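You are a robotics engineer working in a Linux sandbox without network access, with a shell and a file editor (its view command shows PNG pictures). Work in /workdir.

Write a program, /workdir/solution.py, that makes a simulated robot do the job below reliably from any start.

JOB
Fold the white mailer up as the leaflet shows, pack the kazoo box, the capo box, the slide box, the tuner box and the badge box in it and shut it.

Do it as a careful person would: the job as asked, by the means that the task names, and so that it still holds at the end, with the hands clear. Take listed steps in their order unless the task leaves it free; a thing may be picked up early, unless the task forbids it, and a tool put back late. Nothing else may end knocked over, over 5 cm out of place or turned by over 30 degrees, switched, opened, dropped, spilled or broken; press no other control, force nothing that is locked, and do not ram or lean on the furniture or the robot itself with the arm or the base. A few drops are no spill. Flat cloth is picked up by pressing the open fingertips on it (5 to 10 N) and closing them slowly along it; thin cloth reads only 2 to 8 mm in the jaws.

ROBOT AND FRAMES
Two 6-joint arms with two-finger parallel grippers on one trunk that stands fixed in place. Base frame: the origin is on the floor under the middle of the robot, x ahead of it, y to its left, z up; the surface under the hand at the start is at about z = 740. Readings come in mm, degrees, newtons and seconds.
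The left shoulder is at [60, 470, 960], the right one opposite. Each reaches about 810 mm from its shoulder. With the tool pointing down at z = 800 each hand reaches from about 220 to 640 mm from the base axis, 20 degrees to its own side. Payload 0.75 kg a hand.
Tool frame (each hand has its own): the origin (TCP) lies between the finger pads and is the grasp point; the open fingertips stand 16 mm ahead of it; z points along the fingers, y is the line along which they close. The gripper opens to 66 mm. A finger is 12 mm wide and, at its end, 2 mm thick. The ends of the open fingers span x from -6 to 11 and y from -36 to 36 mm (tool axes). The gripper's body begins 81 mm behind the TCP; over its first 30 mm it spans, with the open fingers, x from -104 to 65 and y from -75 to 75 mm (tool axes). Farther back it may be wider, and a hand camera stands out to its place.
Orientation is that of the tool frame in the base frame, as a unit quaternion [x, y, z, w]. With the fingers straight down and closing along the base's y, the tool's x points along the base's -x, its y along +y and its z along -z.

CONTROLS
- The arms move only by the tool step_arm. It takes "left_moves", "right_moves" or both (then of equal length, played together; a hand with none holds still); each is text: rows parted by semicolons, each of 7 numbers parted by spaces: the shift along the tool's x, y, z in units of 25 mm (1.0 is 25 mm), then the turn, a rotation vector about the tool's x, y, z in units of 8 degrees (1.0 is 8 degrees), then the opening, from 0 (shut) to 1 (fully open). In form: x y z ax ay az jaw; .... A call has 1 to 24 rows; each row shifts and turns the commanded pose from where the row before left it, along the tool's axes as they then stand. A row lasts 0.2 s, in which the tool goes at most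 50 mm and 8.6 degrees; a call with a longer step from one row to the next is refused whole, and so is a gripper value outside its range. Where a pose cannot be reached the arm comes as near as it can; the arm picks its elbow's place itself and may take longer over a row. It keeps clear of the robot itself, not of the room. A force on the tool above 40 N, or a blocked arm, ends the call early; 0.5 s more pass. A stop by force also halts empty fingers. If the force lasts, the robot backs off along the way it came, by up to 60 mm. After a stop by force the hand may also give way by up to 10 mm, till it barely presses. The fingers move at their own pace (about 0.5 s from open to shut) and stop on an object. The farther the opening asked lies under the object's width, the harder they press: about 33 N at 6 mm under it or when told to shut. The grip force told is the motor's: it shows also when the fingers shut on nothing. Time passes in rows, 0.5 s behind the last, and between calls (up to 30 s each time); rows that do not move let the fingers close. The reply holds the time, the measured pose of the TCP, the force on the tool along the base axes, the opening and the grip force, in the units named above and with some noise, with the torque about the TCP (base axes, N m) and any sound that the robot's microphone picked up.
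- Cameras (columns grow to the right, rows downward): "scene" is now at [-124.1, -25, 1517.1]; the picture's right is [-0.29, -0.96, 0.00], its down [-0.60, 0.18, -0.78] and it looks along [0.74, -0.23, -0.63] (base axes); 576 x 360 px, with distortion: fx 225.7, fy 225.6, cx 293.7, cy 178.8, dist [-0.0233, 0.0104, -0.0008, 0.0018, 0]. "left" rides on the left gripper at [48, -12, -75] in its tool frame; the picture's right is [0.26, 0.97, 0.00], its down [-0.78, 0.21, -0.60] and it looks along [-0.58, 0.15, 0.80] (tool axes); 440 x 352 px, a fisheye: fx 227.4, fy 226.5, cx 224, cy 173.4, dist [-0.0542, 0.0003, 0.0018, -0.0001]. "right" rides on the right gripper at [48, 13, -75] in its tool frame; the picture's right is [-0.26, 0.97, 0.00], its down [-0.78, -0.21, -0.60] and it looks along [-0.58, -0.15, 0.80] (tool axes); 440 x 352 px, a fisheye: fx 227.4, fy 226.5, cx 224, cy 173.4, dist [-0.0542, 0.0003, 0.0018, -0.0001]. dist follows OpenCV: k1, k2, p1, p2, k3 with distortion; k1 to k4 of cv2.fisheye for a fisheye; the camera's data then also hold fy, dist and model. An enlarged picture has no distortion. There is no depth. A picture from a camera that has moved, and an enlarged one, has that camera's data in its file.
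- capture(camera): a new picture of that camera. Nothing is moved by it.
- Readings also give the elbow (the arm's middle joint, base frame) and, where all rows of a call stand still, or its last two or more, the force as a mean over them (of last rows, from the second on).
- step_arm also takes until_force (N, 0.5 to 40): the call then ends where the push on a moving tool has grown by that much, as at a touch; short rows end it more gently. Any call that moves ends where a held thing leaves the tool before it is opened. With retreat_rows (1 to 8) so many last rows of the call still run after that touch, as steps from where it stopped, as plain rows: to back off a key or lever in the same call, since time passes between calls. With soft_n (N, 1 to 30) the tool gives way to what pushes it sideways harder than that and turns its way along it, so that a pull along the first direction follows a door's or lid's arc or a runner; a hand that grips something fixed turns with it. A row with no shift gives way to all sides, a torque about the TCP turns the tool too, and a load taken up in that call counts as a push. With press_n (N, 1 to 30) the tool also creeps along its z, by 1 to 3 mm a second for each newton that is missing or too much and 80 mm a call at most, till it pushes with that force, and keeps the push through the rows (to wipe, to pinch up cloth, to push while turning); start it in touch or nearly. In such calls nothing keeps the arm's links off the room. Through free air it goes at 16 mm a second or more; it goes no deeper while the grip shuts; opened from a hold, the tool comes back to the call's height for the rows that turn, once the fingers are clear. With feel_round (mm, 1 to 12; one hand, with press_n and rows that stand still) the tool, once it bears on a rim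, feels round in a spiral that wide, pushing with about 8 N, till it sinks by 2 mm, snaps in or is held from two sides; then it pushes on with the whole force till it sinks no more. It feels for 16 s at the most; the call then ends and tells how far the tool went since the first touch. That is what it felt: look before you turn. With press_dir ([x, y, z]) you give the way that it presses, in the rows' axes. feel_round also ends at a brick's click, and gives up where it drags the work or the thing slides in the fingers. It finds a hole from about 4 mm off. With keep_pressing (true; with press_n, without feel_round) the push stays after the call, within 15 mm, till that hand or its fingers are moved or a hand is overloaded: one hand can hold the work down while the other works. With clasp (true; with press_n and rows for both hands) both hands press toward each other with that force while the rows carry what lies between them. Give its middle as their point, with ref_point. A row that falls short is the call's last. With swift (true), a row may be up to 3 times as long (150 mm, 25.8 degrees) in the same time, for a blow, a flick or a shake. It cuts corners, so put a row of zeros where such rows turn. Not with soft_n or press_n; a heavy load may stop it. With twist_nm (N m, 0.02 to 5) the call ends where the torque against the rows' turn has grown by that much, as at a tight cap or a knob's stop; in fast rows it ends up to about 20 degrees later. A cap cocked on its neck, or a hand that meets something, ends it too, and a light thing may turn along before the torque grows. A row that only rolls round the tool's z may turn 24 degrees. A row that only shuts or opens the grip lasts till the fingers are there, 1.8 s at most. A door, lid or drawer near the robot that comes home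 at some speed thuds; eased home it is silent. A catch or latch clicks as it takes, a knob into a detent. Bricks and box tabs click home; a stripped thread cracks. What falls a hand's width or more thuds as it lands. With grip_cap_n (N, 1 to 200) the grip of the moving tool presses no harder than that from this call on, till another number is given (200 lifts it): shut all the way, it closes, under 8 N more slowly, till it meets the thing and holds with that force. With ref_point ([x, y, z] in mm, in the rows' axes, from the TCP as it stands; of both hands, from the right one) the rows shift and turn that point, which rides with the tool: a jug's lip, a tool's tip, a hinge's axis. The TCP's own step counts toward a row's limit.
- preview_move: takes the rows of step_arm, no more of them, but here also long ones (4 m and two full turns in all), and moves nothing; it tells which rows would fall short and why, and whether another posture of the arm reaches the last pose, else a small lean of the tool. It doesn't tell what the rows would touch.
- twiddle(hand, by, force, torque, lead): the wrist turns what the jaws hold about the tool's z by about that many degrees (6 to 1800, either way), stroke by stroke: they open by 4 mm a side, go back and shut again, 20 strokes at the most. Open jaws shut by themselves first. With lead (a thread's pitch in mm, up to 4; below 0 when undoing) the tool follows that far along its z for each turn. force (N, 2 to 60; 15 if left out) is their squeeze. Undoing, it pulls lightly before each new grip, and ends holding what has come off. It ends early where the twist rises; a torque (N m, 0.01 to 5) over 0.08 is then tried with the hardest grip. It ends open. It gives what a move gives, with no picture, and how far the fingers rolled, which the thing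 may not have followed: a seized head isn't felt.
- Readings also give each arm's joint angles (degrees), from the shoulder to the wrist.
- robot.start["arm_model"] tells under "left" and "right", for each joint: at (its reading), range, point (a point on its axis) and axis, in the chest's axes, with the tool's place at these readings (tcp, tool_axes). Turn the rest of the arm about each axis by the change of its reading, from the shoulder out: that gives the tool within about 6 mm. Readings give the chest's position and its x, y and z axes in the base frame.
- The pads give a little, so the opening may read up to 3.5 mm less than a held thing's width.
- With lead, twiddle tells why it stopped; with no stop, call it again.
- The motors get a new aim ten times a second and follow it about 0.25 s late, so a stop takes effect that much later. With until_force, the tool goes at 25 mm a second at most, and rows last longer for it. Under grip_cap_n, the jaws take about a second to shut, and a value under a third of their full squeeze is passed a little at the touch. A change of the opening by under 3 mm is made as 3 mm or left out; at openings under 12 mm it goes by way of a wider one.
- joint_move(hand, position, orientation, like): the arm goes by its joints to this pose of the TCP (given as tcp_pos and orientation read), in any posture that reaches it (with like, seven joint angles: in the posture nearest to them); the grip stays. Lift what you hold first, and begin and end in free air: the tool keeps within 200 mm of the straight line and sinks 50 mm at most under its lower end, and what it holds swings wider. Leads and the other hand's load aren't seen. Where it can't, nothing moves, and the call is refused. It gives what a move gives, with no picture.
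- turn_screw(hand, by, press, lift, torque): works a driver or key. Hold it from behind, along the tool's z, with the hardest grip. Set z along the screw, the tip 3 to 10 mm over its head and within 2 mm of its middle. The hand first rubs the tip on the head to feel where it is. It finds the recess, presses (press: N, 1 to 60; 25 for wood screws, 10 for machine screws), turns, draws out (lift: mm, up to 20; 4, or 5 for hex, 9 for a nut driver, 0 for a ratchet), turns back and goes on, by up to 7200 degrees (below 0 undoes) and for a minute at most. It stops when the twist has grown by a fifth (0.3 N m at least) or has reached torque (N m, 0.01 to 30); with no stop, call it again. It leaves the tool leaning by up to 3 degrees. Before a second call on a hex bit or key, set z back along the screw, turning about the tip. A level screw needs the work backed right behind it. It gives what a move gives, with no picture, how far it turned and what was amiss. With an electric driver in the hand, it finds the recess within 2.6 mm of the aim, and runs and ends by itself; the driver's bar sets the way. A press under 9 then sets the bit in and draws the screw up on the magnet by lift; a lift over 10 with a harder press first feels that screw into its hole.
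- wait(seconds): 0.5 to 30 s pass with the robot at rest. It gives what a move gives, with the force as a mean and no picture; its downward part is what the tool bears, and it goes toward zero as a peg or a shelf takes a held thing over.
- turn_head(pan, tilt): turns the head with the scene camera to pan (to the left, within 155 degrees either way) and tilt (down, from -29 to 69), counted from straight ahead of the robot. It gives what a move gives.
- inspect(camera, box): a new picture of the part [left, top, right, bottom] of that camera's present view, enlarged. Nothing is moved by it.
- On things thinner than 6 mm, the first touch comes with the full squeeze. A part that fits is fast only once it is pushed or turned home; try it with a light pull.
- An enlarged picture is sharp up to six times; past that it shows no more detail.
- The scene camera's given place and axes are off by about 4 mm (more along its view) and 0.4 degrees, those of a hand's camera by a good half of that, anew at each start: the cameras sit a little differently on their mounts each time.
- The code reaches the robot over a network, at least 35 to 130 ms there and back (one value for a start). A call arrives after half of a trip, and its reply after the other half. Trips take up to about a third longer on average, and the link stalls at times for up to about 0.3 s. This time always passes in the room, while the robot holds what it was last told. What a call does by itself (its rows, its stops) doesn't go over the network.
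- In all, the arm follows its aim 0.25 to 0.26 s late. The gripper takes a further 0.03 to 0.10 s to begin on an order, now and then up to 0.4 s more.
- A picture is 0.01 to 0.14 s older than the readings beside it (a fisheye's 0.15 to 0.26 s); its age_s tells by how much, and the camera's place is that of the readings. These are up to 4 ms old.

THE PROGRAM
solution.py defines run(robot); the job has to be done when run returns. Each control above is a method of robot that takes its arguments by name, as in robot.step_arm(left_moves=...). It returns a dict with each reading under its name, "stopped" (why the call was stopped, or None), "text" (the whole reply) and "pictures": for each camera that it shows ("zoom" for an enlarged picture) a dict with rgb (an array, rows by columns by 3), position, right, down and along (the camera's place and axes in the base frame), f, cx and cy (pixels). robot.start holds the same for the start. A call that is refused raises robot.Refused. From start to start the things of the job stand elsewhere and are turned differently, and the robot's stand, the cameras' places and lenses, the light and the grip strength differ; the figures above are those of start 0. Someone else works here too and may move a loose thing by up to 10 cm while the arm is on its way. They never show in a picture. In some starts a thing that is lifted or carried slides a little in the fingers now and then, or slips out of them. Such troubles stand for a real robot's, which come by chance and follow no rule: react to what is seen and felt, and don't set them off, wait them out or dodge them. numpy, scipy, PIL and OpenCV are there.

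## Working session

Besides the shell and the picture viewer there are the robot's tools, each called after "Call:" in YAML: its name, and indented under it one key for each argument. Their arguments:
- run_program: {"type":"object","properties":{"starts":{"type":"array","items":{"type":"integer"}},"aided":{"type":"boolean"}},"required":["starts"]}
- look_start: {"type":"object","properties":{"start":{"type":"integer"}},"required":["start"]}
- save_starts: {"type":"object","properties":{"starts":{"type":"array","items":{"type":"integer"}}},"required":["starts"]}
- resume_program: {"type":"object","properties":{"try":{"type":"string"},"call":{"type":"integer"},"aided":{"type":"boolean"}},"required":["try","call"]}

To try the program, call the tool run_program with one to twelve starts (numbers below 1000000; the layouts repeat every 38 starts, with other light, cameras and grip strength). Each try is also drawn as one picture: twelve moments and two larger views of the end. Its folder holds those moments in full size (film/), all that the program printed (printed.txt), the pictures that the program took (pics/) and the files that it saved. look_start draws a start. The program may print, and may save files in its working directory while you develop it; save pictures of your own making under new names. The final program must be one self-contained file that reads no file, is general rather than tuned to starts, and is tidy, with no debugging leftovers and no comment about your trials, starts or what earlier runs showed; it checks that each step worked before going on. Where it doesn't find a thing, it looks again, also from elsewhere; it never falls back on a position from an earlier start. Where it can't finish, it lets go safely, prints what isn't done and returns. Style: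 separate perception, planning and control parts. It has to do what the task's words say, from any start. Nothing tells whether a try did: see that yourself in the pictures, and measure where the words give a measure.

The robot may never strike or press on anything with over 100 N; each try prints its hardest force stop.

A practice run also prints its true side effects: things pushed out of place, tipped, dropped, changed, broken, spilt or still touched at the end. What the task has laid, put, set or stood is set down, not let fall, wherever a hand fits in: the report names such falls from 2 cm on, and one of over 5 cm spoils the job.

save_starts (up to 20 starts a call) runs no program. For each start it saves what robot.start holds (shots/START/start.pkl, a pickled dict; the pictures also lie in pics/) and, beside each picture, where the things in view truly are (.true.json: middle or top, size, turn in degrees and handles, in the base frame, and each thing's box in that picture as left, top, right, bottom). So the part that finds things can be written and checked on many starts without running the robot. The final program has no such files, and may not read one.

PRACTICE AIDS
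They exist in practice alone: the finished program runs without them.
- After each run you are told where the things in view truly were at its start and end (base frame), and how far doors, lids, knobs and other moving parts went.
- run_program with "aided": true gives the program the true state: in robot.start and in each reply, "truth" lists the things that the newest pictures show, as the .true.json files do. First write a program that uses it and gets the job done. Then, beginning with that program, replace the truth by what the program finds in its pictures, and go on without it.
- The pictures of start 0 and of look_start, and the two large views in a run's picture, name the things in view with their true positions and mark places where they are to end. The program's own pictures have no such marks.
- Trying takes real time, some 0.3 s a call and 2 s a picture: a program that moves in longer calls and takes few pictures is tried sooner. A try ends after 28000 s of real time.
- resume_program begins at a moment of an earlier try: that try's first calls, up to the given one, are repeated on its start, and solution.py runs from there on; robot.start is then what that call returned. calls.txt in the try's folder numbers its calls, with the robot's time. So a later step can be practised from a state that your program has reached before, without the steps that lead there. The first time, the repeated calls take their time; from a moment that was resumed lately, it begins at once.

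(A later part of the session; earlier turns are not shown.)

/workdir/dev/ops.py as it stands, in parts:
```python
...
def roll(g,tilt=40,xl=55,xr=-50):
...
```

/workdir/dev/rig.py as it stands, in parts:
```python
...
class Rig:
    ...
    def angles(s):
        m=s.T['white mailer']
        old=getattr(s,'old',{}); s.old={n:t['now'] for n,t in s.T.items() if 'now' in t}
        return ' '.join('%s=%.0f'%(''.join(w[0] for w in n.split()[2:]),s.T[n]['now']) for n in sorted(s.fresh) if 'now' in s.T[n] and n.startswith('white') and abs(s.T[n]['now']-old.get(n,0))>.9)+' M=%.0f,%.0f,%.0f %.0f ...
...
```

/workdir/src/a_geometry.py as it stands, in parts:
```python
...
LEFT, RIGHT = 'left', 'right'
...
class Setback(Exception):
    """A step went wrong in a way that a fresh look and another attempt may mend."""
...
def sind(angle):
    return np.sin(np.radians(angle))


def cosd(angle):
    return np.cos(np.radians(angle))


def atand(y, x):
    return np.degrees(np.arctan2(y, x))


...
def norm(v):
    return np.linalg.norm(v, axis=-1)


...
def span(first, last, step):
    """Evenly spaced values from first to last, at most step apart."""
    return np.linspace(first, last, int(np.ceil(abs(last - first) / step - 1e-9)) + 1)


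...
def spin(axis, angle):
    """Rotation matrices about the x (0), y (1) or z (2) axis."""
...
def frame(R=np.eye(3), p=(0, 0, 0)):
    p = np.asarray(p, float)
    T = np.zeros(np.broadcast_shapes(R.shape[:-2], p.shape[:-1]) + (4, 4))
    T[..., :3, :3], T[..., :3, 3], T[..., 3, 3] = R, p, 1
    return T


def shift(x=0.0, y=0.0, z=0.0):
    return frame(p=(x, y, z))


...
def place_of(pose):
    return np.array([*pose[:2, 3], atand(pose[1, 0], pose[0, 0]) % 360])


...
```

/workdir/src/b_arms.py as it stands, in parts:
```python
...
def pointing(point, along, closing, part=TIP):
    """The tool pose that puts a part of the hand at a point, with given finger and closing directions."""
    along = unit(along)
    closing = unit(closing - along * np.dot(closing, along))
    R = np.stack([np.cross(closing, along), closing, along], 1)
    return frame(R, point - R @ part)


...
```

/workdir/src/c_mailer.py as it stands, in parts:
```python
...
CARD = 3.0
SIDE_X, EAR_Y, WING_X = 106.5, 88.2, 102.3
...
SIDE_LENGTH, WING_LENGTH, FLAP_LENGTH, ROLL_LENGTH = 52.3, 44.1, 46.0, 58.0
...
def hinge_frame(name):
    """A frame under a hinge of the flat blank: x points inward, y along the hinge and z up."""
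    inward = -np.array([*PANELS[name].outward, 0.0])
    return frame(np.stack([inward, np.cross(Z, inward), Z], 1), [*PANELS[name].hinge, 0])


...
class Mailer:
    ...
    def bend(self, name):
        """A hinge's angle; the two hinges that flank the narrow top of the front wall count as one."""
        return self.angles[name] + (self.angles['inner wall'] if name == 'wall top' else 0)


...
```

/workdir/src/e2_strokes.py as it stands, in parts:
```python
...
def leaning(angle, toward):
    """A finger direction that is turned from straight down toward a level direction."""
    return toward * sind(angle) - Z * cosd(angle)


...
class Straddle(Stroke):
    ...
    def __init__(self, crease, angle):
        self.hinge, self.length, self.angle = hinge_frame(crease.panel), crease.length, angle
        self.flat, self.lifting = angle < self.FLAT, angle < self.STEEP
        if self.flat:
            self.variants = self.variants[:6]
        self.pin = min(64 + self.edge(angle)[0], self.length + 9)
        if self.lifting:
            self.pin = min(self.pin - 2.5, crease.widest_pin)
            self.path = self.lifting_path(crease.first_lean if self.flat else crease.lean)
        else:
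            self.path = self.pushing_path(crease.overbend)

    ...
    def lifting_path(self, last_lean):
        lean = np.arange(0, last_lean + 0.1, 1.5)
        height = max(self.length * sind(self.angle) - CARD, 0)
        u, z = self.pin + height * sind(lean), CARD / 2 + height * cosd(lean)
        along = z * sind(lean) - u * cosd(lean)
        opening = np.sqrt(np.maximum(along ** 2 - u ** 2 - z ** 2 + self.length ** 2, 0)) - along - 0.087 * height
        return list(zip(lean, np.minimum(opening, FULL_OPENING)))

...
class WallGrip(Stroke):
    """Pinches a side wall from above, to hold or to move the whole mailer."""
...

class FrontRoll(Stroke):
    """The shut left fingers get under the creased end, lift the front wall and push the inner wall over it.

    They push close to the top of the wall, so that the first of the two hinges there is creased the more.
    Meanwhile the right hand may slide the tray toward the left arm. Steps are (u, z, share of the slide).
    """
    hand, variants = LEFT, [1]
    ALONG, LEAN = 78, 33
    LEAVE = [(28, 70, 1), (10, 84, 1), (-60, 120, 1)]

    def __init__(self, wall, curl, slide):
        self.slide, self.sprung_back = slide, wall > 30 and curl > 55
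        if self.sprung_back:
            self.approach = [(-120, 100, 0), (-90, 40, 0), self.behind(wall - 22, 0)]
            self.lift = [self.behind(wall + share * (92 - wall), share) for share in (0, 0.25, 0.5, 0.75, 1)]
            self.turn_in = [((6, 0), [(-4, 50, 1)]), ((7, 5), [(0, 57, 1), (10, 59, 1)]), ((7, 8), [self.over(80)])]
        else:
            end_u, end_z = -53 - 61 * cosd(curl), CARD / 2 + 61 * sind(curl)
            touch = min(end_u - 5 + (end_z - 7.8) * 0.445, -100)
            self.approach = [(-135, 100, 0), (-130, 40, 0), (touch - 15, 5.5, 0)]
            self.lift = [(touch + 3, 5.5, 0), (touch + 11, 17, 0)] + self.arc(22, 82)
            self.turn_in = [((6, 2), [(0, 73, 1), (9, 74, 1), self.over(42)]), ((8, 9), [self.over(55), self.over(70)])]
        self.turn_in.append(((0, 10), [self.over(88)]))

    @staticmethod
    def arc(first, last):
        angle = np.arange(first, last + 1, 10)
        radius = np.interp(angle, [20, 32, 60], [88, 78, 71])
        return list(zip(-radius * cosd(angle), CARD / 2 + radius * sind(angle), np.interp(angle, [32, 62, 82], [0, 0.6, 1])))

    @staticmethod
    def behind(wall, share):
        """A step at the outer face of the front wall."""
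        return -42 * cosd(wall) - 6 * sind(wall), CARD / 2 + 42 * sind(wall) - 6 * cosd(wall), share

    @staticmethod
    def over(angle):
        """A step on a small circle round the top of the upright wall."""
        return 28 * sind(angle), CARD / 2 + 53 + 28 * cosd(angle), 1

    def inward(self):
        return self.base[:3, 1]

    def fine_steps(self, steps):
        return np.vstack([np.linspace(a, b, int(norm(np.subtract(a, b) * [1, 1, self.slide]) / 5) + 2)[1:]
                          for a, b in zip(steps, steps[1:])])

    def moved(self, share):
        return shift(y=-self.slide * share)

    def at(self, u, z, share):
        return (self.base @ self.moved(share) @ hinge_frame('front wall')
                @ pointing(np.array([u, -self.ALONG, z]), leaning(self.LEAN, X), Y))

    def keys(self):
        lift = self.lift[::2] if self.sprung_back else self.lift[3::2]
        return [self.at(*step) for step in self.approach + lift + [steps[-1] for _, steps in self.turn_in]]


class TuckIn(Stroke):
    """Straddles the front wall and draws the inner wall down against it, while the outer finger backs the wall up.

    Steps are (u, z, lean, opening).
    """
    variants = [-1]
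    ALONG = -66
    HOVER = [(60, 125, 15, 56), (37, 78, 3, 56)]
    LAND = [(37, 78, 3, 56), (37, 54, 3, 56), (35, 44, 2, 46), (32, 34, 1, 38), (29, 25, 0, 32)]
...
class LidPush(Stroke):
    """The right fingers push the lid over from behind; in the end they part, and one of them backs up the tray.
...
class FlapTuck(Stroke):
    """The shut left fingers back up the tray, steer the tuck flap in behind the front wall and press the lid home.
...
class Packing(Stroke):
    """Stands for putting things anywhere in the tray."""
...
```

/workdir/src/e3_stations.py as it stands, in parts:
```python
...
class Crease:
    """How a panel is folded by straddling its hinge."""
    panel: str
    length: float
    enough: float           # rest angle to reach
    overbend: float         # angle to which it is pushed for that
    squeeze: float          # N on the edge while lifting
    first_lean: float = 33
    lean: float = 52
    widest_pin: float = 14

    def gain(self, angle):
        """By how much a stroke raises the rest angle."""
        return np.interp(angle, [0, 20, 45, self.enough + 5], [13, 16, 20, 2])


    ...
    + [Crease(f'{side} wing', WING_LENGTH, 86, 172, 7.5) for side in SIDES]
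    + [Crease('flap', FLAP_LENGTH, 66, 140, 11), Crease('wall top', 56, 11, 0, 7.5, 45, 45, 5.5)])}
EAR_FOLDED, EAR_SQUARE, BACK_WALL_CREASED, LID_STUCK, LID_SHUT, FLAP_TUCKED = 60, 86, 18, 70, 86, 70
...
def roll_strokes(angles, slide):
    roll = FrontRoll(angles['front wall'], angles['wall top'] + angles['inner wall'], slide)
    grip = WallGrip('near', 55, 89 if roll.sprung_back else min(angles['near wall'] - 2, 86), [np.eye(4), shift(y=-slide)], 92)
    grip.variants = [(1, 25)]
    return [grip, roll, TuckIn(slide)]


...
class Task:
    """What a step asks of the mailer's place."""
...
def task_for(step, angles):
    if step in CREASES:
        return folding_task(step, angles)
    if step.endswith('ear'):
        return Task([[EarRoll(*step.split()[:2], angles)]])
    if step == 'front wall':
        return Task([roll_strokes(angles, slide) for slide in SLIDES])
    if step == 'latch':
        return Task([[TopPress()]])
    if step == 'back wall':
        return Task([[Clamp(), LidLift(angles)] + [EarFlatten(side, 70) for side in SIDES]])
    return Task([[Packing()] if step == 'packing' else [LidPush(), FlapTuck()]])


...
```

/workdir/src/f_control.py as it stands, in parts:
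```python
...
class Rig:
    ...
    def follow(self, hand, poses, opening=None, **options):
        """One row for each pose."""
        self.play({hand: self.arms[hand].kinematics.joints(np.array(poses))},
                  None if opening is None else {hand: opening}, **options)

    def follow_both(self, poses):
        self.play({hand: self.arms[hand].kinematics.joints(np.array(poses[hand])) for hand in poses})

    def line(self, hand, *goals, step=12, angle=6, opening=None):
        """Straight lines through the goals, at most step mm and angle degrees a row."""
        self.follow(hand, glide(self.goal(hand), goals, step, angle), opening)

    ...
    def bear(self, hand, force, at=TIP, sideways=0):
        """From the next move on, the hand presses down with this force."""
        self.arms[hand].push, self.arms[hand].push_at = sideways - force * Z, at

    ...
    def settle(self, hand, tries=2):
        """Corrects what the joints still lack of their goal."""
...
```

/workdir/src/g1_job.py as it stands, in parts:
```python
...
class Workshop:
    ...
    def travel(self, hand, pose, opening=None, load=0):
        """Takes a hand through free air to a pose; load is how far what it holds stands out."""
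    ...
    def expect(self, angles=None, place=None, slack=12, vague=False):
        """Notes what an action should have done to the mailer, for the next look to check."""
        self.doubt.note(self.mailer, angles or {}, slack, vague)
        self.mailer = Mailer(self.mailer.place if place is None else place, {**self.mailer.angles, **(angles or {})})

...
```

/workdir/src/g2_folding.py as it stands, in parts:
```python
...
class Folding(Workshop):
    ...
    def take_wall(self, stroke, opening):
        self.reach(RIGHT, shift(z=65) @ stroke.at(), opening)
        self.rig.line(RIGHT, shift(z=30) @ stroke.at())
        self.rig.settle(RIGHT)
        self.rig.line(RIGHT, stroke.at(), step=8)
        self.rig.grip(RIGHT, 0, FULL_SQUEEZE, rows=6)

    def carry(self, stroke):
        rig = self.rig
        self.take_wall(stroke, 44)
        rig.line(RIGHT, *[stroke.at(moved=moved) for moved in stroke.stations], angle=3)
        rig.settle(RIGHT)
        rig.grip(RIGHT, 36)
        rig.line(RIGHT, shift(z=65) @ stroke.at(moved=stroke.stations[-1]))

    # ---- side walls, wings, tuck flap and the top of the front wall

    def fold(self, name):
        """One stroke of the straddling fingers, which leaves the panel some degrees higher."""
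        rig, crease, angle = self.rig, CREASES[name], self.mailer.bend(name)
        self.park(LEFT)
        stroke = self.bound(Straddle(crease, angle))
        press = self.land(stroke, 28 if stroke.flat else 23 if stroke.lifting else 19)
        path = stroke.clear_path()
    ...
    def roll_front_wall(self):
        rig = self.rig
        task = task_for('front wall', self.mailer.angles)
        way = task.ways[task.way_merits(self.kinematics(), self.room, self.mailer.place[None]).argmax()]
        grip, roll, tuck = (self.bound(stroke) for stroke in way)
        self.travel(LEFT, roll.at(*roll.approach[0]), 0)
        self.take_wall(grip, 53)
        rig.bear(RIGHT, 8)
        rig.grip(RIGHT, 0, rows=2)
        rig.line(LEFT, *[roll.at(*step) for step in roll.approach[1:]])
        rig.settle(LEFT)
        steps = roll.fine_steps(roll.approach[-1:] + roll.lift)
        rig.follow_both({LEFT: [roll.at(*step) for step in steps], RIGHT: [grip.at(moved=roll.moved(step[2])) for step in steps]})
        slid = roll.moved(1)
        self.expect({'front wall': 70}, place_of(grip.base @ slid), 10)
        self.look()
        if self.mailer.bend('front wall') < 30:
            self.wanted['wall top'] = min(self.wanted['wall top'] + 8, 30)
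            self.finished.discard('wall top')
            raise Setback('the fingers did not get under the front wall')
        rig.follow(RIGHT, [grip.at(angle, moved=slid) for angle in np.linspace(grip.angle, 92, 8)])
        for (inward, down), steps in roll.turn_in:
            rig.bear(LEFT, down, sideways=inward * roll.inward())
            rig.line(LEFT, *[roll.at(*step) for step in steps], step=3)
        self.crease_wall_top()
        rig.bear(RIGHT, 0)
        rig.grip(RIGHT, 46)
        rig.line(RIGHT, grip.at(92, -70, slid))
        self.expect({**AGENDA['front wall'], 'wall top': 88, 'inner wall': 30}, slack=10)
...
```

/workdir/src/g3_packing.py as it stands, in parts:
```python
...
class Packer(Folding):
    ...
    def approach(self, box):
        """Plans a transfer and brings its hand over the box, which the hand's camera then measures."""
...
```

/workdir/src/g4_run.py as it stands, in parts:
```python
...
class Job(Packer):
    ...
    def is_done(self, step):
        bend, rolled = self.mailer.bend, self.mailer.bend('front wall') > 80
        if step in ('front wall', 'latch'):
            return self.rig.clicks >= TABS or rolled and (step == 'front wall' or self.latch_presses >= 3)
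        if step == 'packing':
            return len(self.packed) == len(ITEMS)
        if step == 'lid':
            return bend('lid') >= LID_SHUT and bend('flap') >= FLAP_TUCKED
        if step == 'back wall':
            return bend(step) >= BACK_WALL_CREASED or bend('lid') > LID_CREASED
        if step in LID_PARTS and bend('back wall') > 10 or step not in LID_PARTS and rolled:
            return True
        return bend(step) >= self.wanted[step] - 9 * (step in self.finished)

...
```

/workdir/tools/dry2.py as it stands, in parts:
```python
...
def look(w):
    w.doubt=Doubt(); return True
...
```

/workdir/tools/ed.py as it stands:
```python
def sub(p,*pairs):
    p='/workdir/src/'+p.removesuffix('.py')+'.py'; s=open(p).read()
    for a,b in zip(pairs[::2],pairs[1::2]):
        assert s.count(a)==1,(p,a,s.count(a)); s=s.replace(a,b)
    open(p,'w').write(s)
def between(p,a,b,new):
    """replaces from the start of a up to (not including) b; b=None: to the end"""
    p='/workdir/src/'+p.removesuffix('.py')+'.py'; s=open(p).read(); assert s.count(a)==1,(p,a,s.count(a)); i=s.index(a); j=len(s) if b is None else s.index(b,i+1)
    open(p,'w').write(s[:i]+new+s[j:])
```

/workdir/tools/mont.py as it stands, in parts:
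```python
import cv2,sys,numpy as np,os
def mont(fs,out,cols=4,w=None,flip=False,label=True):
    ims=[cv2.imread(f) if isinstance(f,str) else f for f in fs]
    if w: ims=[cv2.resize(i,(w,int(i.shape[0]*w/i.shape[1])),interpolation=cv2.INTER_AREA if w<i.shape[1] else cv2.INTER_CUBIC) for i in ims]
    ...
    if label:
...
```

```bash
cd /workdir; for s in 6 18 21 24; do echo == $s; awk '/^close_lid/{c=1} c' runs/098_start$s/notes.txt | cut -c1-170 | head -30; done; cat src/b_arms.py | sed -n 60,146p
```

```text
== 6
close_lid @1220 t=1993
  look 1224 (363,-265,181.2)  
  look 1242 (364,-266,180.8) bw=90 l=60 nbe=90 
tuck_flap @1243 t=2038
press_lid @1252 t=2059
  look 1262 (369,-261,180.4) l=93 fl=87 ERR [0.7 1.4 0. ] {'bw': 11, 'l': -13, 'fbe': -13}
SETBACK the lid stands at 80 degrees only
let_go @1264 t=2082
  look 1265 (369,-261,180.4)  ERR [0.8 1.1 0.1] {'bw': 12, 'l': -12, 'nbe': -10, 'fbe': -12}
move_mailer [ 335. -240.  178.] @1266 t=2082
  look 1268 (369,-261,180.5)  ERR [ 1.   1.  -0.1] {'bw': 12, 'l': -12, 'fbe': -12}
STOP call 1277 stopped in row 1 (right hand): the force on the tool passed its limit at 45 N (the readings are from after the
SETBACK stopped in row 1 (right hand): the force on the tool passed its limit at 45 N (the reading
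let_go @1278 t=2108
  look 1282 (372,-242,178.2) bw=88 fw=91 ERR [ 1.7 -0.3 -0.2] {'bw': 14, 'l': -13, 'nbe': -11, 'fbe': -12}
move_mailer [ 335. -240.  178.] @1283 t=2115
  look 1285 (372,-242,178.3)  ERR [ 0.5 -0.2 -0.2] {'bw': 15, 'l': -15, 'fbe': -12}
STOP call 1294 stopped in row 1 (right hand): the force on the tool passed its limit at 47 N (the readings are from after the
SETBACK stopped in row 1 (right hand): the force on the tool passed its limit at 47 N (the reading
let_go @1295 t=2140
  look 1299 (364,-233,175.5) l=94 fl=86 ERR [ 0.4  0.6 -0.1] {'nbe': -13, 'fbe': -12}
let_go @1300 t=2149
end 1300 cpu 172
== 18
close_lid @993 t=1651
  look 996 (439,-202,183.0)  
  look 1014 (439,-202,182.9) bw=90 l=61 nbe=90 fbe=90 
tuck_flap @1015 t=1696
press_lid @1025 t=1719
  look 1035 (440,-201,182.7) l=92 fl=89 ERR [0.6 1.5 0.5] {'bw': 10}
SETBACK the lid stands at 81 degrees only
let_go @1038 t=1740
  look 1039 (440,-201,182.7)  ERR [0.7 1.5 0.6] {'bw': 10, 'nbe': -36}
close_lid @1040 t=1740
  look 1042 (440,-201,182.8)  ERR [0.7 1.5 0.5] {'l': -10}
press_lid @1043 t=1752
  look 1051 (442,-204,182.4) bw=88 ERR [1.3 0.2 0.3] {'nbe': -35}
let_go @1053 t=1773
end 1053 cpu 103
== 21
close_lid @981 t=1647
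  look 984 (432,-189,185.9)  
  look 1002 (433,-193,185.4) bw=90 l=60 nbe=90 
tuck_flap @1003 t=1691
press_lid @1013 t=1715
  look 1022 (433,-191,185.7) l=92 fl=89 unclear ERR [1.6 0.8 0. ] {'bw': 10}
  look 1026 (433,-191,185.7)  ERR [ 1.7  0.8 -0. ] {'bw': 11}
SETBACK the lid stands at 80 degrees only
let_go @1029 t=1736
  look 1030 (433,-191,185.7)  ERR [1.5 0.6 0. ] {'bw': 11, 'nbe': -38}
close_lid @1031 t=1736
  look 1033 (433,-191,185.7)  ERR [1.5 0.5 0. ] {'l': -12}
press_lid @1034 t=1751
  look 1042 (433,-191,185.7)  ERR [1.8 0.7 0. ] {'bw': 11, 'nbe': -37}
SETBACK the lid stands at 81 degrees only
let_go @1045 t=1772
  look 1046 (433,-191,185.7)  ERR [ 1.4  0.4 -0. ] {'bw': 11, 'nbe': -37}
move_mailer [ 410. -195.  184.] @1047 t=1772
  look 1050 (433,-191,185.7)  ERR [1.5 0.5 0. ] {'bw': 12, 'l': -12, 'nbe': -37}
STOP call 1055 stopped in row 4 (right hand): the force on the tool passed its limit at 40 N (the readings are from after the
SETBACK stopped in row 4 (right hand): the force on the tool passed its limit at 40 N (the reading
let_go @1056 t=1796
  look 1061 (445,-185,184.7) bw=88 ERR [ 1.7 -0.3  0.3] {'nbe': -41}
let_go @1062 t=1807
end 1062 cpu 130
== 24
close_lid @1079 t=1765
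  look 1082 (452,-173,183.0)  
  look 1100 (454,-175,182.7) bw=90 l=59 
tuck_flap @1101 t=1808
press_lid @1111 t=1831
  look 1121 (454,-171,182.0) bw=88 l=91 fl=89 unclear 
  look 1125 (454,-171,182.0)  unclear 
let_go @1128 t=1852
end 1128 cpu 116
    return (np.array([shoulder, shoulder, elbow, wrist, wrist, wrist]),
            np.array([side * Z, R[0][:, 1], R[0][:, 1], side * R[2][:, 2], R[3][:, 1], side * R[5][:, 2]]))


def joint_torques(hand, q, point, force):
    """Torques (N m) about the six axes of a force that acts at a point."""
    origins, axes = joint_axes(hand, q)
    return (np.cross(point - origins, force) * axes).sum(1) / 1000


def compliance(hand, q, part):
    """By how many millimetres a part of the hand gives upward for each newton."""
    torques = joint_torques(hand, q, apply(tool_pose(hand, q), part), Z)
    return 1000 * np.radians(torques @ (torques / STIFFNESS))


def gravity_torques(hand, q):
    elbow, wrist, R = links(hand, q)
    masses = ((2, 0.79, SHOULDER[hand] + R[1] @ [20, 0, 205]), (3, 0.74, elbow + 0.6 * (wrist - elbow)),
              (6, 0.95, wrist + R[5][:, 2] * 90))
    return sum(joint_torques(hand, q, centre, -9.81 * mass * Z) * (np.arange(6) < borne_by)
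               for borne_by, mass, centre in masses)


def finger_spheres(opening):
    return np.array([[2.5, side * (opening / 2 + out), z, radius] for side in (-1, 1)
                     for out, z, radius in ((1, 10, 6), (3, -10, 10), (7, -35, 15), (10, -60, 19))])


def arm_spheres(hand, q, opening):
    """Centres and radii of spheres that cover fingers, gripper and forearm."""
    elbow, wrist, _ = links(hand, q)
    spheres = np.vstack([finger_spheres(opening), HAND_SPHERES])
    forearm = wrist[..., None, :] + (elbow - wrist)[..., None, :] * FOREARM_SPHERES[:, None]
    centres = np.concatenate([apply(tool_pose(hand, q), spheres[:, :3]), forearm], -2)
    return centres, np.r_[spheres[:, 3], [40] * len(FOREARM_SPHERES)]


def pointing(point, along, closing, part=TIP):
    """The tool pose that puts a part of the hand at a point, with given finger and closing directions."""
    along = unit(along)
    closing = unit(closing - along * np.dot(closing, along))
    R = np.stack([np.cross(closing, along), closing, along], 1)
    return frame(R, point - R @ part)


def fingertip(side, opening):
    return TIP + Y * side * (opening / 2 + 0.5)


@dataclass
class Kinematics:
    """One arm's map between joint readings and where its tool really is."""
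    hand: str
    offsets: np.ndarray = field(default_factory=lambda: np.zeros(6))
    displacement: np.ndarray = field(default_factory=lambda: np.zeros(3))

    def pose(self, q):
        return shift(*self.displacement) @ tool_pose(self.hand, q + self.offsets)

    def joints(self, T):
        return joint_angles(self.hand, shift(*-self.displacement) @ T) - self.offsets

    def spheres(self, q, opening):
        centres, radii = arm_spheres(self.hand, q + self.offsets, opening)
        return centres + self.displacement, radii

    def silhouette(self, q, opening):
        """Generous spheres round all that may hide things from the head: the arm and its half of the trunk."""
        centres, radii = self.spheres(q, opening)
        shoulder = SHOULDER[self.hand]
        trunk, upper_arm = np.linspace(shoulder * [1, 0, 1], shoulder, 10), np.linspace(shoulder, links(self.hand, q)[0], 8)
        return np.vstack([centres, trunk, upper_arm]), np.r_[radii + 16, [95] * 10, [75] * 8]


def read_pose(reply, hand):
    return frame(Rotation.from_quat(reply[hand + '_orientation']).as_matrix(), reply[hand + '_tcp_pos'])


def read_joints(reply, hand):
    """The joint readings, sharpened with the finer digits of the pose reading."""
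    q = np.delete(np.array(reply[hand + '_joint angles'], float), 2)
    read, model = read_pose(reply, hand), tool_pose(hand, q)
    origins, axes = joint_axes(hand, q)
    rates = np.vstack([np.radians(np.cross(axes, model[:3, 3] - origins).T) / 0.25, axes.T / 0.06, np.eye(6) / 0.05])
    gaps = np.r_[(read - model)[:3, 3] / 0.25, turn_vector(read @ inverse(model)) / 0.06, np.zeros(6)]
    return q + np.linalg.lstsq(rates, gaps, rcond=None)[0]
```

```bash
cd /workdir; sed -n 90,208p src/e3_stations.py; grep -n "wall top" src/d*.py src/e1*.py src/e4*.py src/g3*.py
```

```text
LATCHED = {'front wall': 90, 'wall top': 80, 'inner wall': 100, 'near wall': 89, 'far wall': 89,
           'near front ear': 90, 'far front ear': 90}
# The steps in their order, with the angles at which each leaves the card.
AGENDA = {
    'near wall': {'near wall': 86}, 'far wall': {'far wall': 86},
    'far front ear': {'far front ear': 75}, 'far back ear': {'far back ear': 75},
    'near front ear': {'near front ear': 75}, 'near back ear': {'near back ear': 75},
    'wall top': {'wall top': 14},
    'front wall': {**LATCHED, 'wall top': 72, 'inner wall': 108},
    'latch': LATCHED,
    'far wing': {'far wing': 90}, 'near wing': {'near wing': 90}, 'flap': {'flap': 70},
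    'back wall': {'back wall': 30, 'flap': 66, 'near back ear': 90, 'far back ear': 90},
    'packing': {},
    'lid': {'back wall': 89, 'lid': 92, 'flap': 88}}
LID_PARTS = ('far wing', 'near wing', 'flap')
# Steps of one stage may be taken in any order.
STAGE = {step: stage for step in AGENDA for stage in ('near wall', 'far wall', 'ear', 'wing') if step.endswith(stage)}
STAGE['far wall'] = 'near wall'


@dataclass
class Move:
    worth: float
    leeway: float
    place: np.ndarray
    stroke: Stroke


class StationPlanner:
    """Chooses places for the mailer that suit a step, and as many of the following steps as may be."""
    PLACES = grid(span(290, 560, 15), span(-510, -90, 15), span(154, 214, 6))
    ENOUGH, GOOD = 1.0, 6.0
    WELL_IN_VIEW, MOST_MOVES = -380, 3

    def __init__(self, arms, survey):
        self.arms, self.tables, self.failures = arms, {}, []
        self.full_room, self.cleared_room = Room(survey), Room(survey, BOARD_HEIGHT)

    def room(self, step):
        return self.cleared_room if step in ('packing', 'lid') else self.full_room

    def leeway(self, step, places, angles):
        """The leeway for a step at each place; less of it near places where that step has failed."""
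        leeway = task_for(step, angles).leeway(self.arms, self.room(step), places, angles)
        failed = sum(apart(places, place) < 25 for name, place in self.failures if name == step)
        return np.where(failed, np.minimum(leeway, np.maximum(np.minimum(leeway, 4) - 2 * failed, -4)), leeway)

    def suits(self, step, mailer):
        return self.leeway(step, mailer.place[None], mailer.angles)[0]

    def outlook(self, step, angles):
        """For every place, how many of the following steps could be done there too."""
        angles, count, still = dict(angles), 0, 1.0
        for name in list(AGENDA)[list(AGENDA).index(step):]:
            if name != step:
                if name not in self.tables:
                    self.tables[name] = self.leeway(name, self.PLACES, angles)
                still = np.minimum(still, np.clip(self.tables[name] / self.GOOD, 0, 1))
                count = count + still
            angles.update(AGENDA[name])
        return count

    @staticmethod
    def routes(room, mailer, goal, stopovers):
        """The freest ways to the goal, straight or by one of the stopovers, each with what it lacks of room."""
        detours = apart(stopovers, mailer.place) + apart(stopovers, goal)
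        middles = np.vstack([(mailer.place + goal) / 2, stopovers[np.argsort(detours)[:360:3]]])
        ways = np.concatenate([np.linspace(mailer.place, middles, 6, axis=1), np.linspace(middles, goal, 6, axis=1)[:, 1:]], 1)
        leeway = card_leeway(room, ways.reshape(-1, 3), mailer.angles).reshape(len(ways), -1)
        lack = np.minimum(leeway.min(1) - min(leeway[0, 0] - 1.5, leeway[0, -1] - 1, 1), 0)
        return [(ways[i], lack[i]) for i in np.argsort(-lack, kind='stable')[:12]]

    def mover(self, room, mailer, route):
        """A bound stroke that takes the mailer along a route, and its leeway."""
        moves = inverse(mailer.pose) @ lying(route)
        strokes = [WallGrip(side, y, min(mailer.angles[f'{side} wall'] + 10, 89), moves)
                   for y in (15, -15, 45, -45) for side in SIDES if mailer.angles[f'{side} wall'] > 55]
        card = cKDTree(shell(mailer.angles))
        strokes = [stroke for stroke in strokes if stroke.keeps_off(card)] or [Drag(moves)]
        merits = [stroke.merits(self.arms, room, mailer.pose[None]).max() - 0.3 * i for i, stroke in enumerate(strokes)]
        return strokes[np.argmax(merits)].bind(self.arms, room, mailer.pose), max(merits)

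    def choose(self, steps, mailer, moved):
        """One of the steps, and the move that has to come before it, if any; moved counts the moves just made."""
        leeways = {step: self.suits(step, mailer) for step in steps}
        for step in sorted(steps, key=lambda step: mailer.angles.get(step, 0) < 5):
            if leeways[step] >= self.ENOUGH:
                return step, None
        moves = {step: move for step in steps for move in [self.next_move(step, mailer)] if move}
        step = max(steps, key=leeways.get)
        futile = [move.leeway < leeways[step] + 2 or apart(move.place, mailer.place) < 9 for move in moves.values()]
        if leeways[step] > -8 and (all(futile) or moved >= self.MOST_MOVES):
            return step, None
        if not moves:
            raise Setback(f'there is no room to work on the {step}')
        return max(moves.items(), key=lambda pair: pair[1].worth)

    def next_move(self, step, mailer):
        """The best place for a step that the mailer can be taken to, or None."""
        room = self.room(step)
        can_turn = max(mailer.angles[f'{side} wall'] for side in SIDES) > 55
        places = self.PLACES if can_turn else np.unique(self.PLACES * [1, 1, 0] + Z * mailer.place[2], axis=0)
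        leeway = self.leeway(step, places, mailer.angles)
        worth = 2 * np.minimum(leeway, self.GOOD) + 0.3 * leeway - 0.008 * norm((places - mailer.place) * [1, 1, 2])
        worth += 0.03 * np.minimum(places[:, 1] - self.WELL_IN_VIEW, 0) + (self.outlook(step, mailer.angles) if can_turn else 0)
        stopovers = places[card_leeway(room, places, mailer.angles) > 2]
        makeshift, least = None, -6
        for i in np.argsort(-worth)[:15]:
            nearby = places[i] + (grid(span(-9, 9, 3), span(-9, 9, 4.5), span(-4, 4, 2) if can_turn else [0])
                                  if -8 < leeway[i] < self.GOOD else np.zeros((1, 3)))
            finer = self.leeway(step, nearby, mailer.angles)
            for route, lack in self.routes(room, mailer, nearby[finer.argmax()], stopovers) if finer.max() > least else []:
                stroke, merit = self.mover(room, mailer, route)
                tightest = min(merit, lack, finer.max())
                if tightest > least:
                    makeshift, least = Move(worth[i] + 2 * tightest, finer.max(), route[-1], stroke), tightest
                if tightest == 0:
                    return makeshift
        return makeshift
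src/d2_tracking.py:157:    COUPLED = (('back wall', 'lid'), ('front wall', 'wall top'), ('wall top', 'inner wall'))
```

```bash
cd /workdir; sed -n 1,190p src/d2_tracking.py
```

```text
# ======================================================================================================
# Perception: the mailer in any state of folding
# ======================================================================================================

NAMES = list(PANELS)
LABEL_ORIGIN = np.array([170, 215])


def panel_labels():
    """A millimetre map of the flat blank that holds the number of the panel at each place, or -1."""
    labels = np.full((340, 590), -1, np.int16)
    for number, panel in enumerate(PANELS.values()):
        cv2.fillPoly(labels, [np.rint(np.array(panel.outline) + LABEL_ORIGIN)[:, ::-1].astype(np.int32)], number)
    return labels


def label_at(labels, points):
    cells = np.clip(np.rint(points[..., :2] + LABEL_ORIGIN), 0, np.array(labels.shape) - 1).astype(int)
    return labels[cells[..., 0], cells[..., 1]]


def card_samples(step):
    """Samples of all panels: their panel, flat place, outward normal, and the hinge that they lie on.

    That hinge is 0 for samples on a cut edge and -1 for those within a face.
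    """
    rims = [rim_samples(panel.outline, step, 9) for panel in PANELS.values()]
    owners = np.concatenate([np.full(len(points), number) for number, (points, _) in enumerate(rims)])
    points, outward = (np.vstack(parts) for parts in zip(*rims))
    beside, hinges = label_at(LABELS, points + 2.5 * outward), np.zeros(len(owners), int)
    for number, parent in enumerate([NAMES.index(panel.parent) for panel in PANELS.values() if panel.parent], 1):
        hinges[(owners == number) & (beside == parent) | (owners == parent) & (beside == number)] = number
    faces = grid(*[np.arange(low, 400, 7 * step ** 0.5) for low in (-146, -190)], [0])
    faces = faces[label_at(cores(11), faces) > 0]
    return (np.r_[owners, label_at(LABELS, faces)], np.r_[points, faces], np.r_[outward, 0 * faces + X],
            np.r_[hinges, [-1] * len(faces)])


def cores(size):
    """The map of labels without the panels' borders."""
    return np.where(ndimage.minimum_filter(LABELS, size) == ndimage.maximum_filter(LABELS, size), LABELS, -1)


LABELS = panel_labels()
CORES, FINE_RIMS, COARSE_RIMS = cores(3), card_samples(5), card_samples(12)


@dataclass
class Outline:
    """Samples of the edges that a camera sees of the card, in the base frame."""
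    points: np.ndarray      # on the rim of the face that shows
    tangents: np.ndarray
    cuts: np.ndarray        # the middle of the cut edge beside each point
    brown: np.ndarray       # how much of that cut edge shows, from 0 to 1
    weights: np.ndarray     # 0 where there is nothing to be seen
    on_rim: np.ndarray

    def part(self, keep):
        return Outline(*(values[keep] for values in vars(self).values()))

    def moved(self, poses):
        return Outline(apply(poses, self.points), apply(frame(poses[..., :3, :3]), self.tangents), apply(poses, self.cuts),
                       self.brown, self.weights, self.on_rim)


def panel_frames(mailer):
    return np.stack(np.broadcast_arrays(*[mailer.pose @ folded(name, mailer.angles) for name in NAMES]), -3)


def outline_of(mailer, eye, rims):
    """The outline of a mailer, whose angles may be arrays, as seen from eye."""
    owners, flat, outward, hinges = rims
    frames = panel_frames(mailer)
    own = frames[..., owners, :3, :]
    cuts = (own[..., :3] @ (flat + Z * CARD / 2)[..., None])[..., 0] + own[..., 3]
    outward, view = (own[..., :3] @ outward[..., None])[..., 0], unit(eye - cuts)
    inner = (own[..., 2] * view).sum(-1) > 0
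    facing = own[..., 2] * np.where(inner, 1, -1)[..., None]
    tangents = np.cross(outward, facing)
    bends = np.stack(np.broadcast_arrays(0, *[mailer.angles[name] for name in NAMES[1:]]), -1)[..., hinges]
    weights = np.where(hinges < 0, (facing * view).sum(-1),
                       norm(np.cross(tangents, view)) * np.where(hinges == 0, 1, 0.5 * ~inner * (bends > 25)))
    for number, local in enumerate(np.moveaxis(inverse(frames), -3, 0)):
        start, end = apply(local, cuts), apply(local, eye)[..., None, :]
        part = (CARD / 2 - start[..., 2:]) / (end - start)[..., 2:]
        weights *= (part[..., 0] < 0.004) | (label_at(CORES, start + part * (end - start)) != number)
    bared, lit = (outward * view).sum(-1) * (hinges == 0), np.clip(2.5 * outward[..., 2] + 0.5, 0, 1)
    points = cuts + facing * (CARD / 2 - 2 * np.clip(4 * bared, 0, 1) * (1 - lit))[..., None]
    return Outline(points, tangents, cuts, lit * np.clip(2.5 * bared - 0.5, 0, 1), weights, hinges >= 0)


def shadow_of(shot, centres, radii):
    """The pixels that spheres cover."""
    mask = np.zeros(shot.rgb.shape[:2], np.uint8)
    for pixel, size in zip(shot.project(centres), radii * shot.picture['f'] / norm(centres - shot.pose[:3, 3])):
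        cv2.circle(mask, tuple(np.clip(pixel, -1e4, 1e4).astype(int).tolist()), int(size), 1, -1)
    return mask


def saturated(value, half):
    return value ** 2 / (value ** 2 + half ** 2)


class CardView:
    """A picture prepared for finding the card's edges: steps from card to anything else, and brown lines."""
    BLOOM = 0.7             # pixels by which white seems to reach beyond its edge

    def __init__(self, shot, white, robot):
        self.shot, self.white, self.layers = shot, white, {}
        colours = cv2.GaussianBlur(shot.rgb, (0, 0), 0.6) / white.astype(np.float32)
        red, green, blue = np.moveaxis(np.log(colours + 0.08), 2, 0)
        warm = cv2.morphologyEx(red - blue, cv2.MORPH_OPEN, np.ones((7, 7)))
        self.line = np.maximum(red - blue - warm - 0.03, 0)
        alien = np.clip(np.max([(green - red) / 0.07 - 0.9, np.abs(warm - 0.06) / 0.08 - 2.6, (red - green) / 0.1 - 2], 0), 0, 1)
        dark = (colours.max(2) < 0.45) * shadow_of(shot, *robot)
        free = 1 - cv2.dilate(cv2.morphologyEx(dark, cv2.MORPH_OPEN, np.ones((5, 5))), np.ones((7, 7)))
        self.looks = np.dstack([np.minimum(red, blue), 2.2 * np.clip(warm, -0.2, 0.2), alien, free]).astype(np.float32)

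    def layer(self, slack):
        if slack not in self.layers:
            line = cv2.dilate(self.line, np.ones((slack + 1,) * 2))
            self.layers[slack] = [cv2.GaussianBlur(image, (0, 0), 0.4 + slack / 2) for image in (self.looks, line)]
        return self.layers[slack]

    def evidence(self, outline, slack=0, offsets=None):
        """How well each sample meets its edge to within slack pixels, and whether it is in view."""
        pixels, normals = self.shot.cross_directions(outline.points, outline.tangents)
        cuts = self.shot.project(outline.cuts)
        beyond = 1.3 + slack + 2 * np.maximum(((cuts - pixels) * normals).sum(-1), 0)
        pixels = pixels + (self.BLOOM * (1 - outline.brown))[..., None] * normals
        if offsets is not None:
            pixels, cuts = (values + offsets[:, None, None] * normals for values in (pixels, cuts))
        looks, lines = self.layer(slack)
        face, inside, outside = (sample(looks, pixels + normals * reach) 
                                 for reach in (-3 - slack, -1.3 - slack, beyond[..., None]))
        change, line = (inside - outside)[..., :2], saturated(sample(lines, cuts), 0.04)
        step = saturated(norm(change) * np.where(change.sum(-1) > 0, 1, 0.45) * (1 - face[..., 2]), 0.17)
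        edge = (1 - 0.5 * outline.brown) * (1.4 * step - 0.4) + outline.brown * (1.6 * line - 0.5)
        return (np.where(outline.on_rim, edge - 0.3 * face[..., 2] * (1 - line), -face[..., 2]),
                np.minimum(inside, outside)[..., 3] * self.shot.holds(pixels))


@dataclass
class Doubt:
    """How far the mailer may be from what is expected of it."""
    slack: float = 2.0
    former: dict = field(default_factory=dict)      # angles of worked hinges before the action
    vague: bool = False

    def note(self, mailer, angles, slack, vague):
        self.slack, self.vague = max(self.slack, slack), self.vague or vague
        self.former = {**{name: mailer.angles[name] for name in angles}, **self.former}


class MailerFit:
    """Fits the mailer's place and angles to pictures from one camera."""
    COUPLED = (('back wall', 'lid'), ('front wall', 'wall top'), ('wall top', 'inner wall'))

    def __init__(self, expected, doubt, rigid=()):
        self.expected, self.doubt, self.mailer = expected, doubt, expected
        self.hinges = [name for name in expected.angles if name not in rigid]
        self.views = []

    def outline(self, samples, **changes):
        mailer = Mailer(self.mailer.place, {**self.mailer.angles, **changes})
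        return outline_of(mailer, self.views[0].shot.pose[:3, 3], samples)

    def evidence(self, outline, slack=0):
        """Per sample, the weighted evidence of all pictures and the weight of what is in view."""
        values, known = np.moveaxis([view.evidence(outline, slack) for view in self.views], 1, 0)
        weights = outline.weights * np.minimum(known.sum(0), 1)
        return weights * (values * known).sum(0) / (known.sum(0) + 1e-6), weights

    def find_place(self, reach, yaws, step):
        """Searches ever finer grids of places."""
        whole = self.outline(COARSE_RIMS)
        floppy = {*self.doubt.former, *(name for name in ('back wall', 'lid') if self.mailer.angles[name] > 5)}
        whole.weights *= np.array([0.4 if floppy & set(lineage(name)) else 1 for name in NAMES])[COARSE_RIMS[0]]
        outline = whole.part(whole.weights > 0.1).moved(inverse(self.mailer.pose))
        steps = np.array([step, step, step / 3])
        places = self.mailer.place + grid(*[np.arange(-n, n + 1) for n in np.ceil([reach, reach, yaws] / steps)]) * steps
        scale = self.views[0].shot.picture['f'] / norm(self.mailer.pose[:3, 3] - self.views[0].shot.pose[:3, 3])
        while True:
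            slack = 2 * int(steps[0] * scale / 3)
            merits = in_batches(lambda some: self.evidence(outline.moved(lying(some)), slack)[0].sum(1), places, 500)
            seeds = places[np.argsort(-merits)[:int(3 * steps[0])]]
            if steps[0] < 1.6:
                break
            steps = steps / 2
            places = np.unique((seeds[:, None] + grid(*[(-1, 0, 1)] * 3) * steps).reshape(-1, 3), axis=0)
```

```bash
cd /workdir/tools; export OMP_NUM_THREADS=1 PYTHONPATH=$PYTHONPATH:.; cat > /tmp/e1.py <<'EOF'
from ed import *
between('e2_strokes', 'class FrontRoll(Stroke):', 'class TuckIn(Stroke):', '''class FrontRoll(Stroke):
    """The shut left fingers get under the blank's end, lift the front wall and push the inner wall over it.

    They push close to the top of the wall, so that the first of the two hinges there is creased the more. The right
    hand tips the tray up to let them under, and may then slide it toward the left arm.
    Steps are (u, z, share of the tipping, share of the slide).
    """
    hand, variants = LEFT, [1]
    ALONG, LEAN, HEADROOM = 78, 33, 42
    LEAVE = [(17, 74, 0, 1), (-60, 120, 0, 1)]

    def __init__(self, wall, curl, slide):
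        self.slide, self.sprung_back = slide, curl > 40
        end_u, end_z = self.on_card(wall, curl, ROLL_LENGTH)
        rise = 0 if self.sprung_back else max(self.HEADROOM - end_z, 0)
        self.tipping = atand(rise, self.ALONG + SIDE_X)
        if self.sprung_back:
            u, z = self.on_card(wall, curl, 28)
            self.approach = [(-120, 120, 0, 0), (u - 22, z + 20, 0, 0)]
            self.onset = [(u - 3, z + 2, 0, 0)]
            self.lift = [(*self.on_card(wall + share * (90 - wall), curl, 28), 0, share) for share in (0.25, 0.5, 0.75, 1)]
            self.turn_in = [((7, 8), [self.over(np.clip(curl, 70, 85))])]
        else:
            z = end_z + rise - self.HEADROOM + 6
            self.approach = [(-140, 110, 1, 0), (-140, max(z, 40), 1, 0), (end_u - 4, z, 1, 0)]
            self.onset = [(end_u + 10, z, 1, 0), (end_u + 10 + rise / 8, z + 2, 0, 0)]
            self.lift = self.arc(min(atand(z, -end_u - 10) + 8, 72), 82)
            self.turn_in = [((8, 3), [(0, 78, 0, 1), (9, 77, 0, 1), self.over(42)]), ((8, 9), [self.over(55), self.over(70)])]
        self.turn_in.append(((0, 10), [self.over(88)]))

    @staticmethod
    def on_card(wall, curl, distance):
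        """The point at a distance beyond the top of the front wall."""
        return -53 * cosd(wall) - distance * cosd(wall + curl), CARD / 2 + 53 * sind(wall) + distance * sind(wall + curl)

    @staticmethod
    def arc(first, last):
        angle = span(first, last, 10)
        radius = np.interp(angle, [12, 26, 45, 60, 82], [90, 87, 83, 80, 77])
        share = np.interp(angle, [max(first, 30), last], [0, 1])
        return list(zip(-radius * cosd(angle), CARD / 2 + radius * sind(angle), 0 * share, share))

    def over(self, angle):
        """A step on a small circle round the top of the upright wall."""
        return *self.on_card(90, angle, 28), 0, 1

    def inward(self):
        return self.base[:3, 1]

    def fine_steps(self, steps):
        scale = [1, 1, 3.7 * self.tipping, self.slide]
        return np.vstack([np.linspace(a, b, int(norm(np.subtract(a, b) * scale) / 5) + 2)[1:] for a, b in zip(steps, steps[1:])])

    def moved(self, tipped, slid):
        """What the right hand does to the tray."""
        return shift(-SIDE_X, -self.slide * slid) @ frame(spin(1, -self.tipping * tipped)) @ shift(SIDE_X)

    def at(self, u, z, _, slid):
        return (self.base @ self.moved(0, slid) @ hinge_frame('front wall')
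                @ pointing(np.array([u, -self.ALONG, z]), leaning(self.LEAN, X), Y))

    def keys(self):
        return [self.at(*step) for step in self.approach + self.lift[1::2] + [steps[-1] for _, steps in self.turn_in]]


''')
sub('e2_strokes', 'self.pin = min(self.pin - 2.5, crease.widest_pin)\n            self.path = self.lifting_path(crease.first_lean if self.flat else crease.lean)',
    'self.pin = min(self.pin - 2.5, 14)\n            self.path = self.lifting_path(33 if self.flat else 52)')
sub('e3_stations', '''    first_lean: float = 33
    lean: float = 52
    widest_pin: float = 14
''', '', ", Crease('wall top', 56, 11, 0, 7.5, 45, 45, 5.5)])}", "])}",
 """    grip = WallGrip('near', 55, 89 if roll.sprung_back else min(angles['near wall'] - 2, 86), [np.eye(4), shift(y=-slide)], 92)""",
 """    angle = 89 if angles['front wall'] > 30 else min(angles['near wall'] - 2, 86)
    grip = WallGrip('near', 55, angle, [np.eye(4), roll.moved(1, 0), roll.moved(0, 1)], 92)""",
 "    'wall top': {'wall top': 14},\n", "",
 "    return Task([[Packing()] if step == 'packing' else [LidPush(), FlapTuck()]])",
 "    if step == 'packing':\n        return Task([[Packing()]])\n    return Task([[FlapTuck()] + [LidPush()] * int(angles['lid'] < LID_STUCK)])",
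 '''        room = self.room(step)
        can_turn''', '''        if mailer.angles['lid'] >= LID_STUCK:
            return None
        room = self.room(step)
        can_turn''')
sub('c_mailer', '''        """A hinge's angle; the two hinges that flank the narrow top of the front wall count as one."""
        return''', '''        """A hinge's angle, with the share that pictures may have put down to its neighbour."""
        if name == 'lid':
            return self.angles[name] + max(self.angles['back wall'] - 90, 0)
        return''')
between('g2_folding', "        self.travel(LEFT, roll.at(*roll.approach[0]), 0)", "        rig.follow(RIGHT, [grip.at(angle, moved=slid)", '''        self.travel(LEFT, roll.at(*roll.approach[0]), 0)
        self.take_wall(grip, 53)
        rig.follow(RIGHT, [grip.at(moved=roll.moved(share, 0)) for share in np.linspace(0, 1, int(roll.tipping / 1.5) + 1)])
        rig.line(LEFT, *[roll.at(*step) for step in roll.approach[1:]])
        rig.settle(LEFT)
        for steps in (roll.approach[-1:] + roll.onset, roll.onset[-1:] + roll.lift):
            steps = roll.fine_steps(steps)
            rig.follow_both({LEFT: [roll.at(*step) for step in steps],
                             RIGHT: [grip.at(moved=roll.moved(*step[2:])) for step in steps]})
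            rig.bear(RIGHT, 8)
        slid = roll.moved(0, 1)
        self.expect({'front wall': 80}, place_of(grip.base @ slid), 10)
        self.look()
        if self.mailer.bend('front wall') < 30:
            raise Setback('the fingers did not get under the front wall')
''')
sub('g2_folding', "# ---- side walls, wings, tuck flap and the top of the front wall", "# ---- side walls, wings and tuck flap")
EOF
python3 /tmp/e1.py; cat dd.sh; cat S.py; grep -n "ROLL_LENGTH" ../src/*.py; grep -n "^[a-z_]* .*@" ../runs/098_start{0,2,18}/notes.txt | grep -B2 -A2 "wall top"
```

```text
#!/bin/bash
# dd.sh starts...: dry runs on two cores, one short line each
cd /workdir/tools; A=(); B=(); i=0; for s in "$@"; do if ((i++%2)); then B+=($s); else A+=($s); fi; done
(timeout 560 python3 dry2.py ${A[@]} > /tmp/o1 2>&1 & if ((${#B[@]})); then timeout 560 python3 dry2.py ${B[@]} > /tmp/o2 2>&1; else : > /tmp/o2; fi; wait)
cat /tmp/o1 /tmp/o2 | sed 's/The mailer is folded, packed and shut./ok/' | uniq | awk '{printf "%s ",$0} /rows/{print ""}' | sed 's/  */ /g' | cut -c1-330 | sort -n
"""from S import *: everything in src, plus helpers"""
import sys,glob,os,pickle,json,time
for _f in sorted(glob.glob('/workdir/src/*.py')): exec(compile(open(_f).read(),_f,'exec'),globals())
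from mont import mont
np.set_printoptions(suppress=True,linewidth=200,precision=1)
def start(s):
    d=pickle.load(open(f'/workdir/shots/{s}/start.pkl','rb')); T={}
    for c in ('left','right','scene'):
        for t in json.load(open(f'/workdir/shots/{s}/pics/000_{c}.true.json'))['things']: T[t['name']]=t
    return d,T
def pic(f):
    p=json.load(open(f[:-3]+'json')); p['rgb']=cv2.imread(f)[...,::-1].copy(); return p
def dots(im,uv,c=(0,0,255),k=1):
    for u in np.reshape(uv,(-1,2)):
        if np.isfinite(u).all() and abs(u).max()<1e4: cv2.circle(im,(int(round(((u[0]+.5)*k-.5)*8)),int(round(((u[1]+.5)*k-.5)*8))),5,c,-1,cv2.LINE_AA,3)
def show_survey(shot,place,sv,label):
    im=(255*(top_view(shot)/255)**.7).astype('u1')[...,::-1].copy()
    for m,c in ((sv.table,(255,255,0)),(sv.clutter,(0,0,255)),(sv.board,(255,0,0)),(map_mask(apply(lying(place),np.c_[BLANK_OUTLINE,np.zeros(len(BLANK_OUTLINE))])),(255,0,255))):
        im[m&~ndimage.binary_erosion(m)]=c
    f=apply(lying(sv.leaflet),LEAFLET_FACE); o=shot.pose[:3,3]; f=o+(f-o)*((740-o[2])/(f[:,2:]-o[2]))
    cv2.polylines(im,[map_cells(f)[:,::-1].astype('i4')],True,(0,255,255))
    im=im[230:20:-1,335:15:-1].copy(); cv2.putText(im,str(label),(5,20),0,.6,(255,255,0),2); return im
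sys.modules['<run_path>']=sys.modules[__name__]
def picmap(D):
    calls=[int(l.split()[0]) for l in open(D+'calls.txt') if l.split()[-1] in('capture','inspect')]; fs=sorted(glob.glob(D+'pics/*.png'),key=lambda f:int(os.path.basename(f).split('_')[0]))
    fs=[f for f in fs if not os.path.basename(f).startswith('000')]; return dict(zip(calls[::-1],fs[::-1]))
def layout(s):
    o=pickle.load(open('/workdir/tools/sv.pkl','rb'))[s]; return o['place'].copy(),Survey(o['table'],o['clutter'],o['board'],o['leaflet']),o
CUBE_CORNERS = grid(*[(-0.5, 0.5)] * 3)
../src/c_mailer.py:10:SIDE_LENGTH, WING_LENGTH, FLAP_LENGTH, ROLL_LENGTH = 52.3, 44.1, 46.0, 58.0
../src/e2_strokes.py:230:        end_u, end_z = self.on_card(wall, curl, ROLL_LENGTH)
../runs/098_start0/notes.txt:73:move_mailer [ 470. -390.  196.] @407 t=716
../runs/098_start0/notes.txt:76:fold_ear far front ear @419 t=737
../runs/098_start0/notes.txt:79:fold wall top @434 t=768
../runs/098_start0/notes.txt:84:move_mailer [ 455. -285.  190.] @461 t=804
../runs/098_start0/notes.txt:87:roll_front_wall @476 t=828
--
../runs/098_start2/notes.txt:72:fold_ear near back ear @399 t=712
../runs/098_start2/notes.txt:75:fold_ear far back ear @415 t=744
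../runs/098_start2/notes.txt:78:fold wall top @429 t=773
../runs/098_start2/notes.txt:83:move_mailer [ 470. -270.  202.] @455 t=808
../runs/098_start2/notes.txt:86:roll_front_wall @468 t=830
--
../runs/098_start18/notes.txt:56:fold_ear near front ear @343 t=606
../runs/098_start18/notes.txt:59:fold_ear near back ear @358 t=635
../runs/098_start18/notes.txt:62:fold wall top @373 t=665
../runs/098_start18/notes.txt:67:roll_front_wall @399 t=698
../runs/098_start18/notes.txt:74:let_go @419 t=734
```

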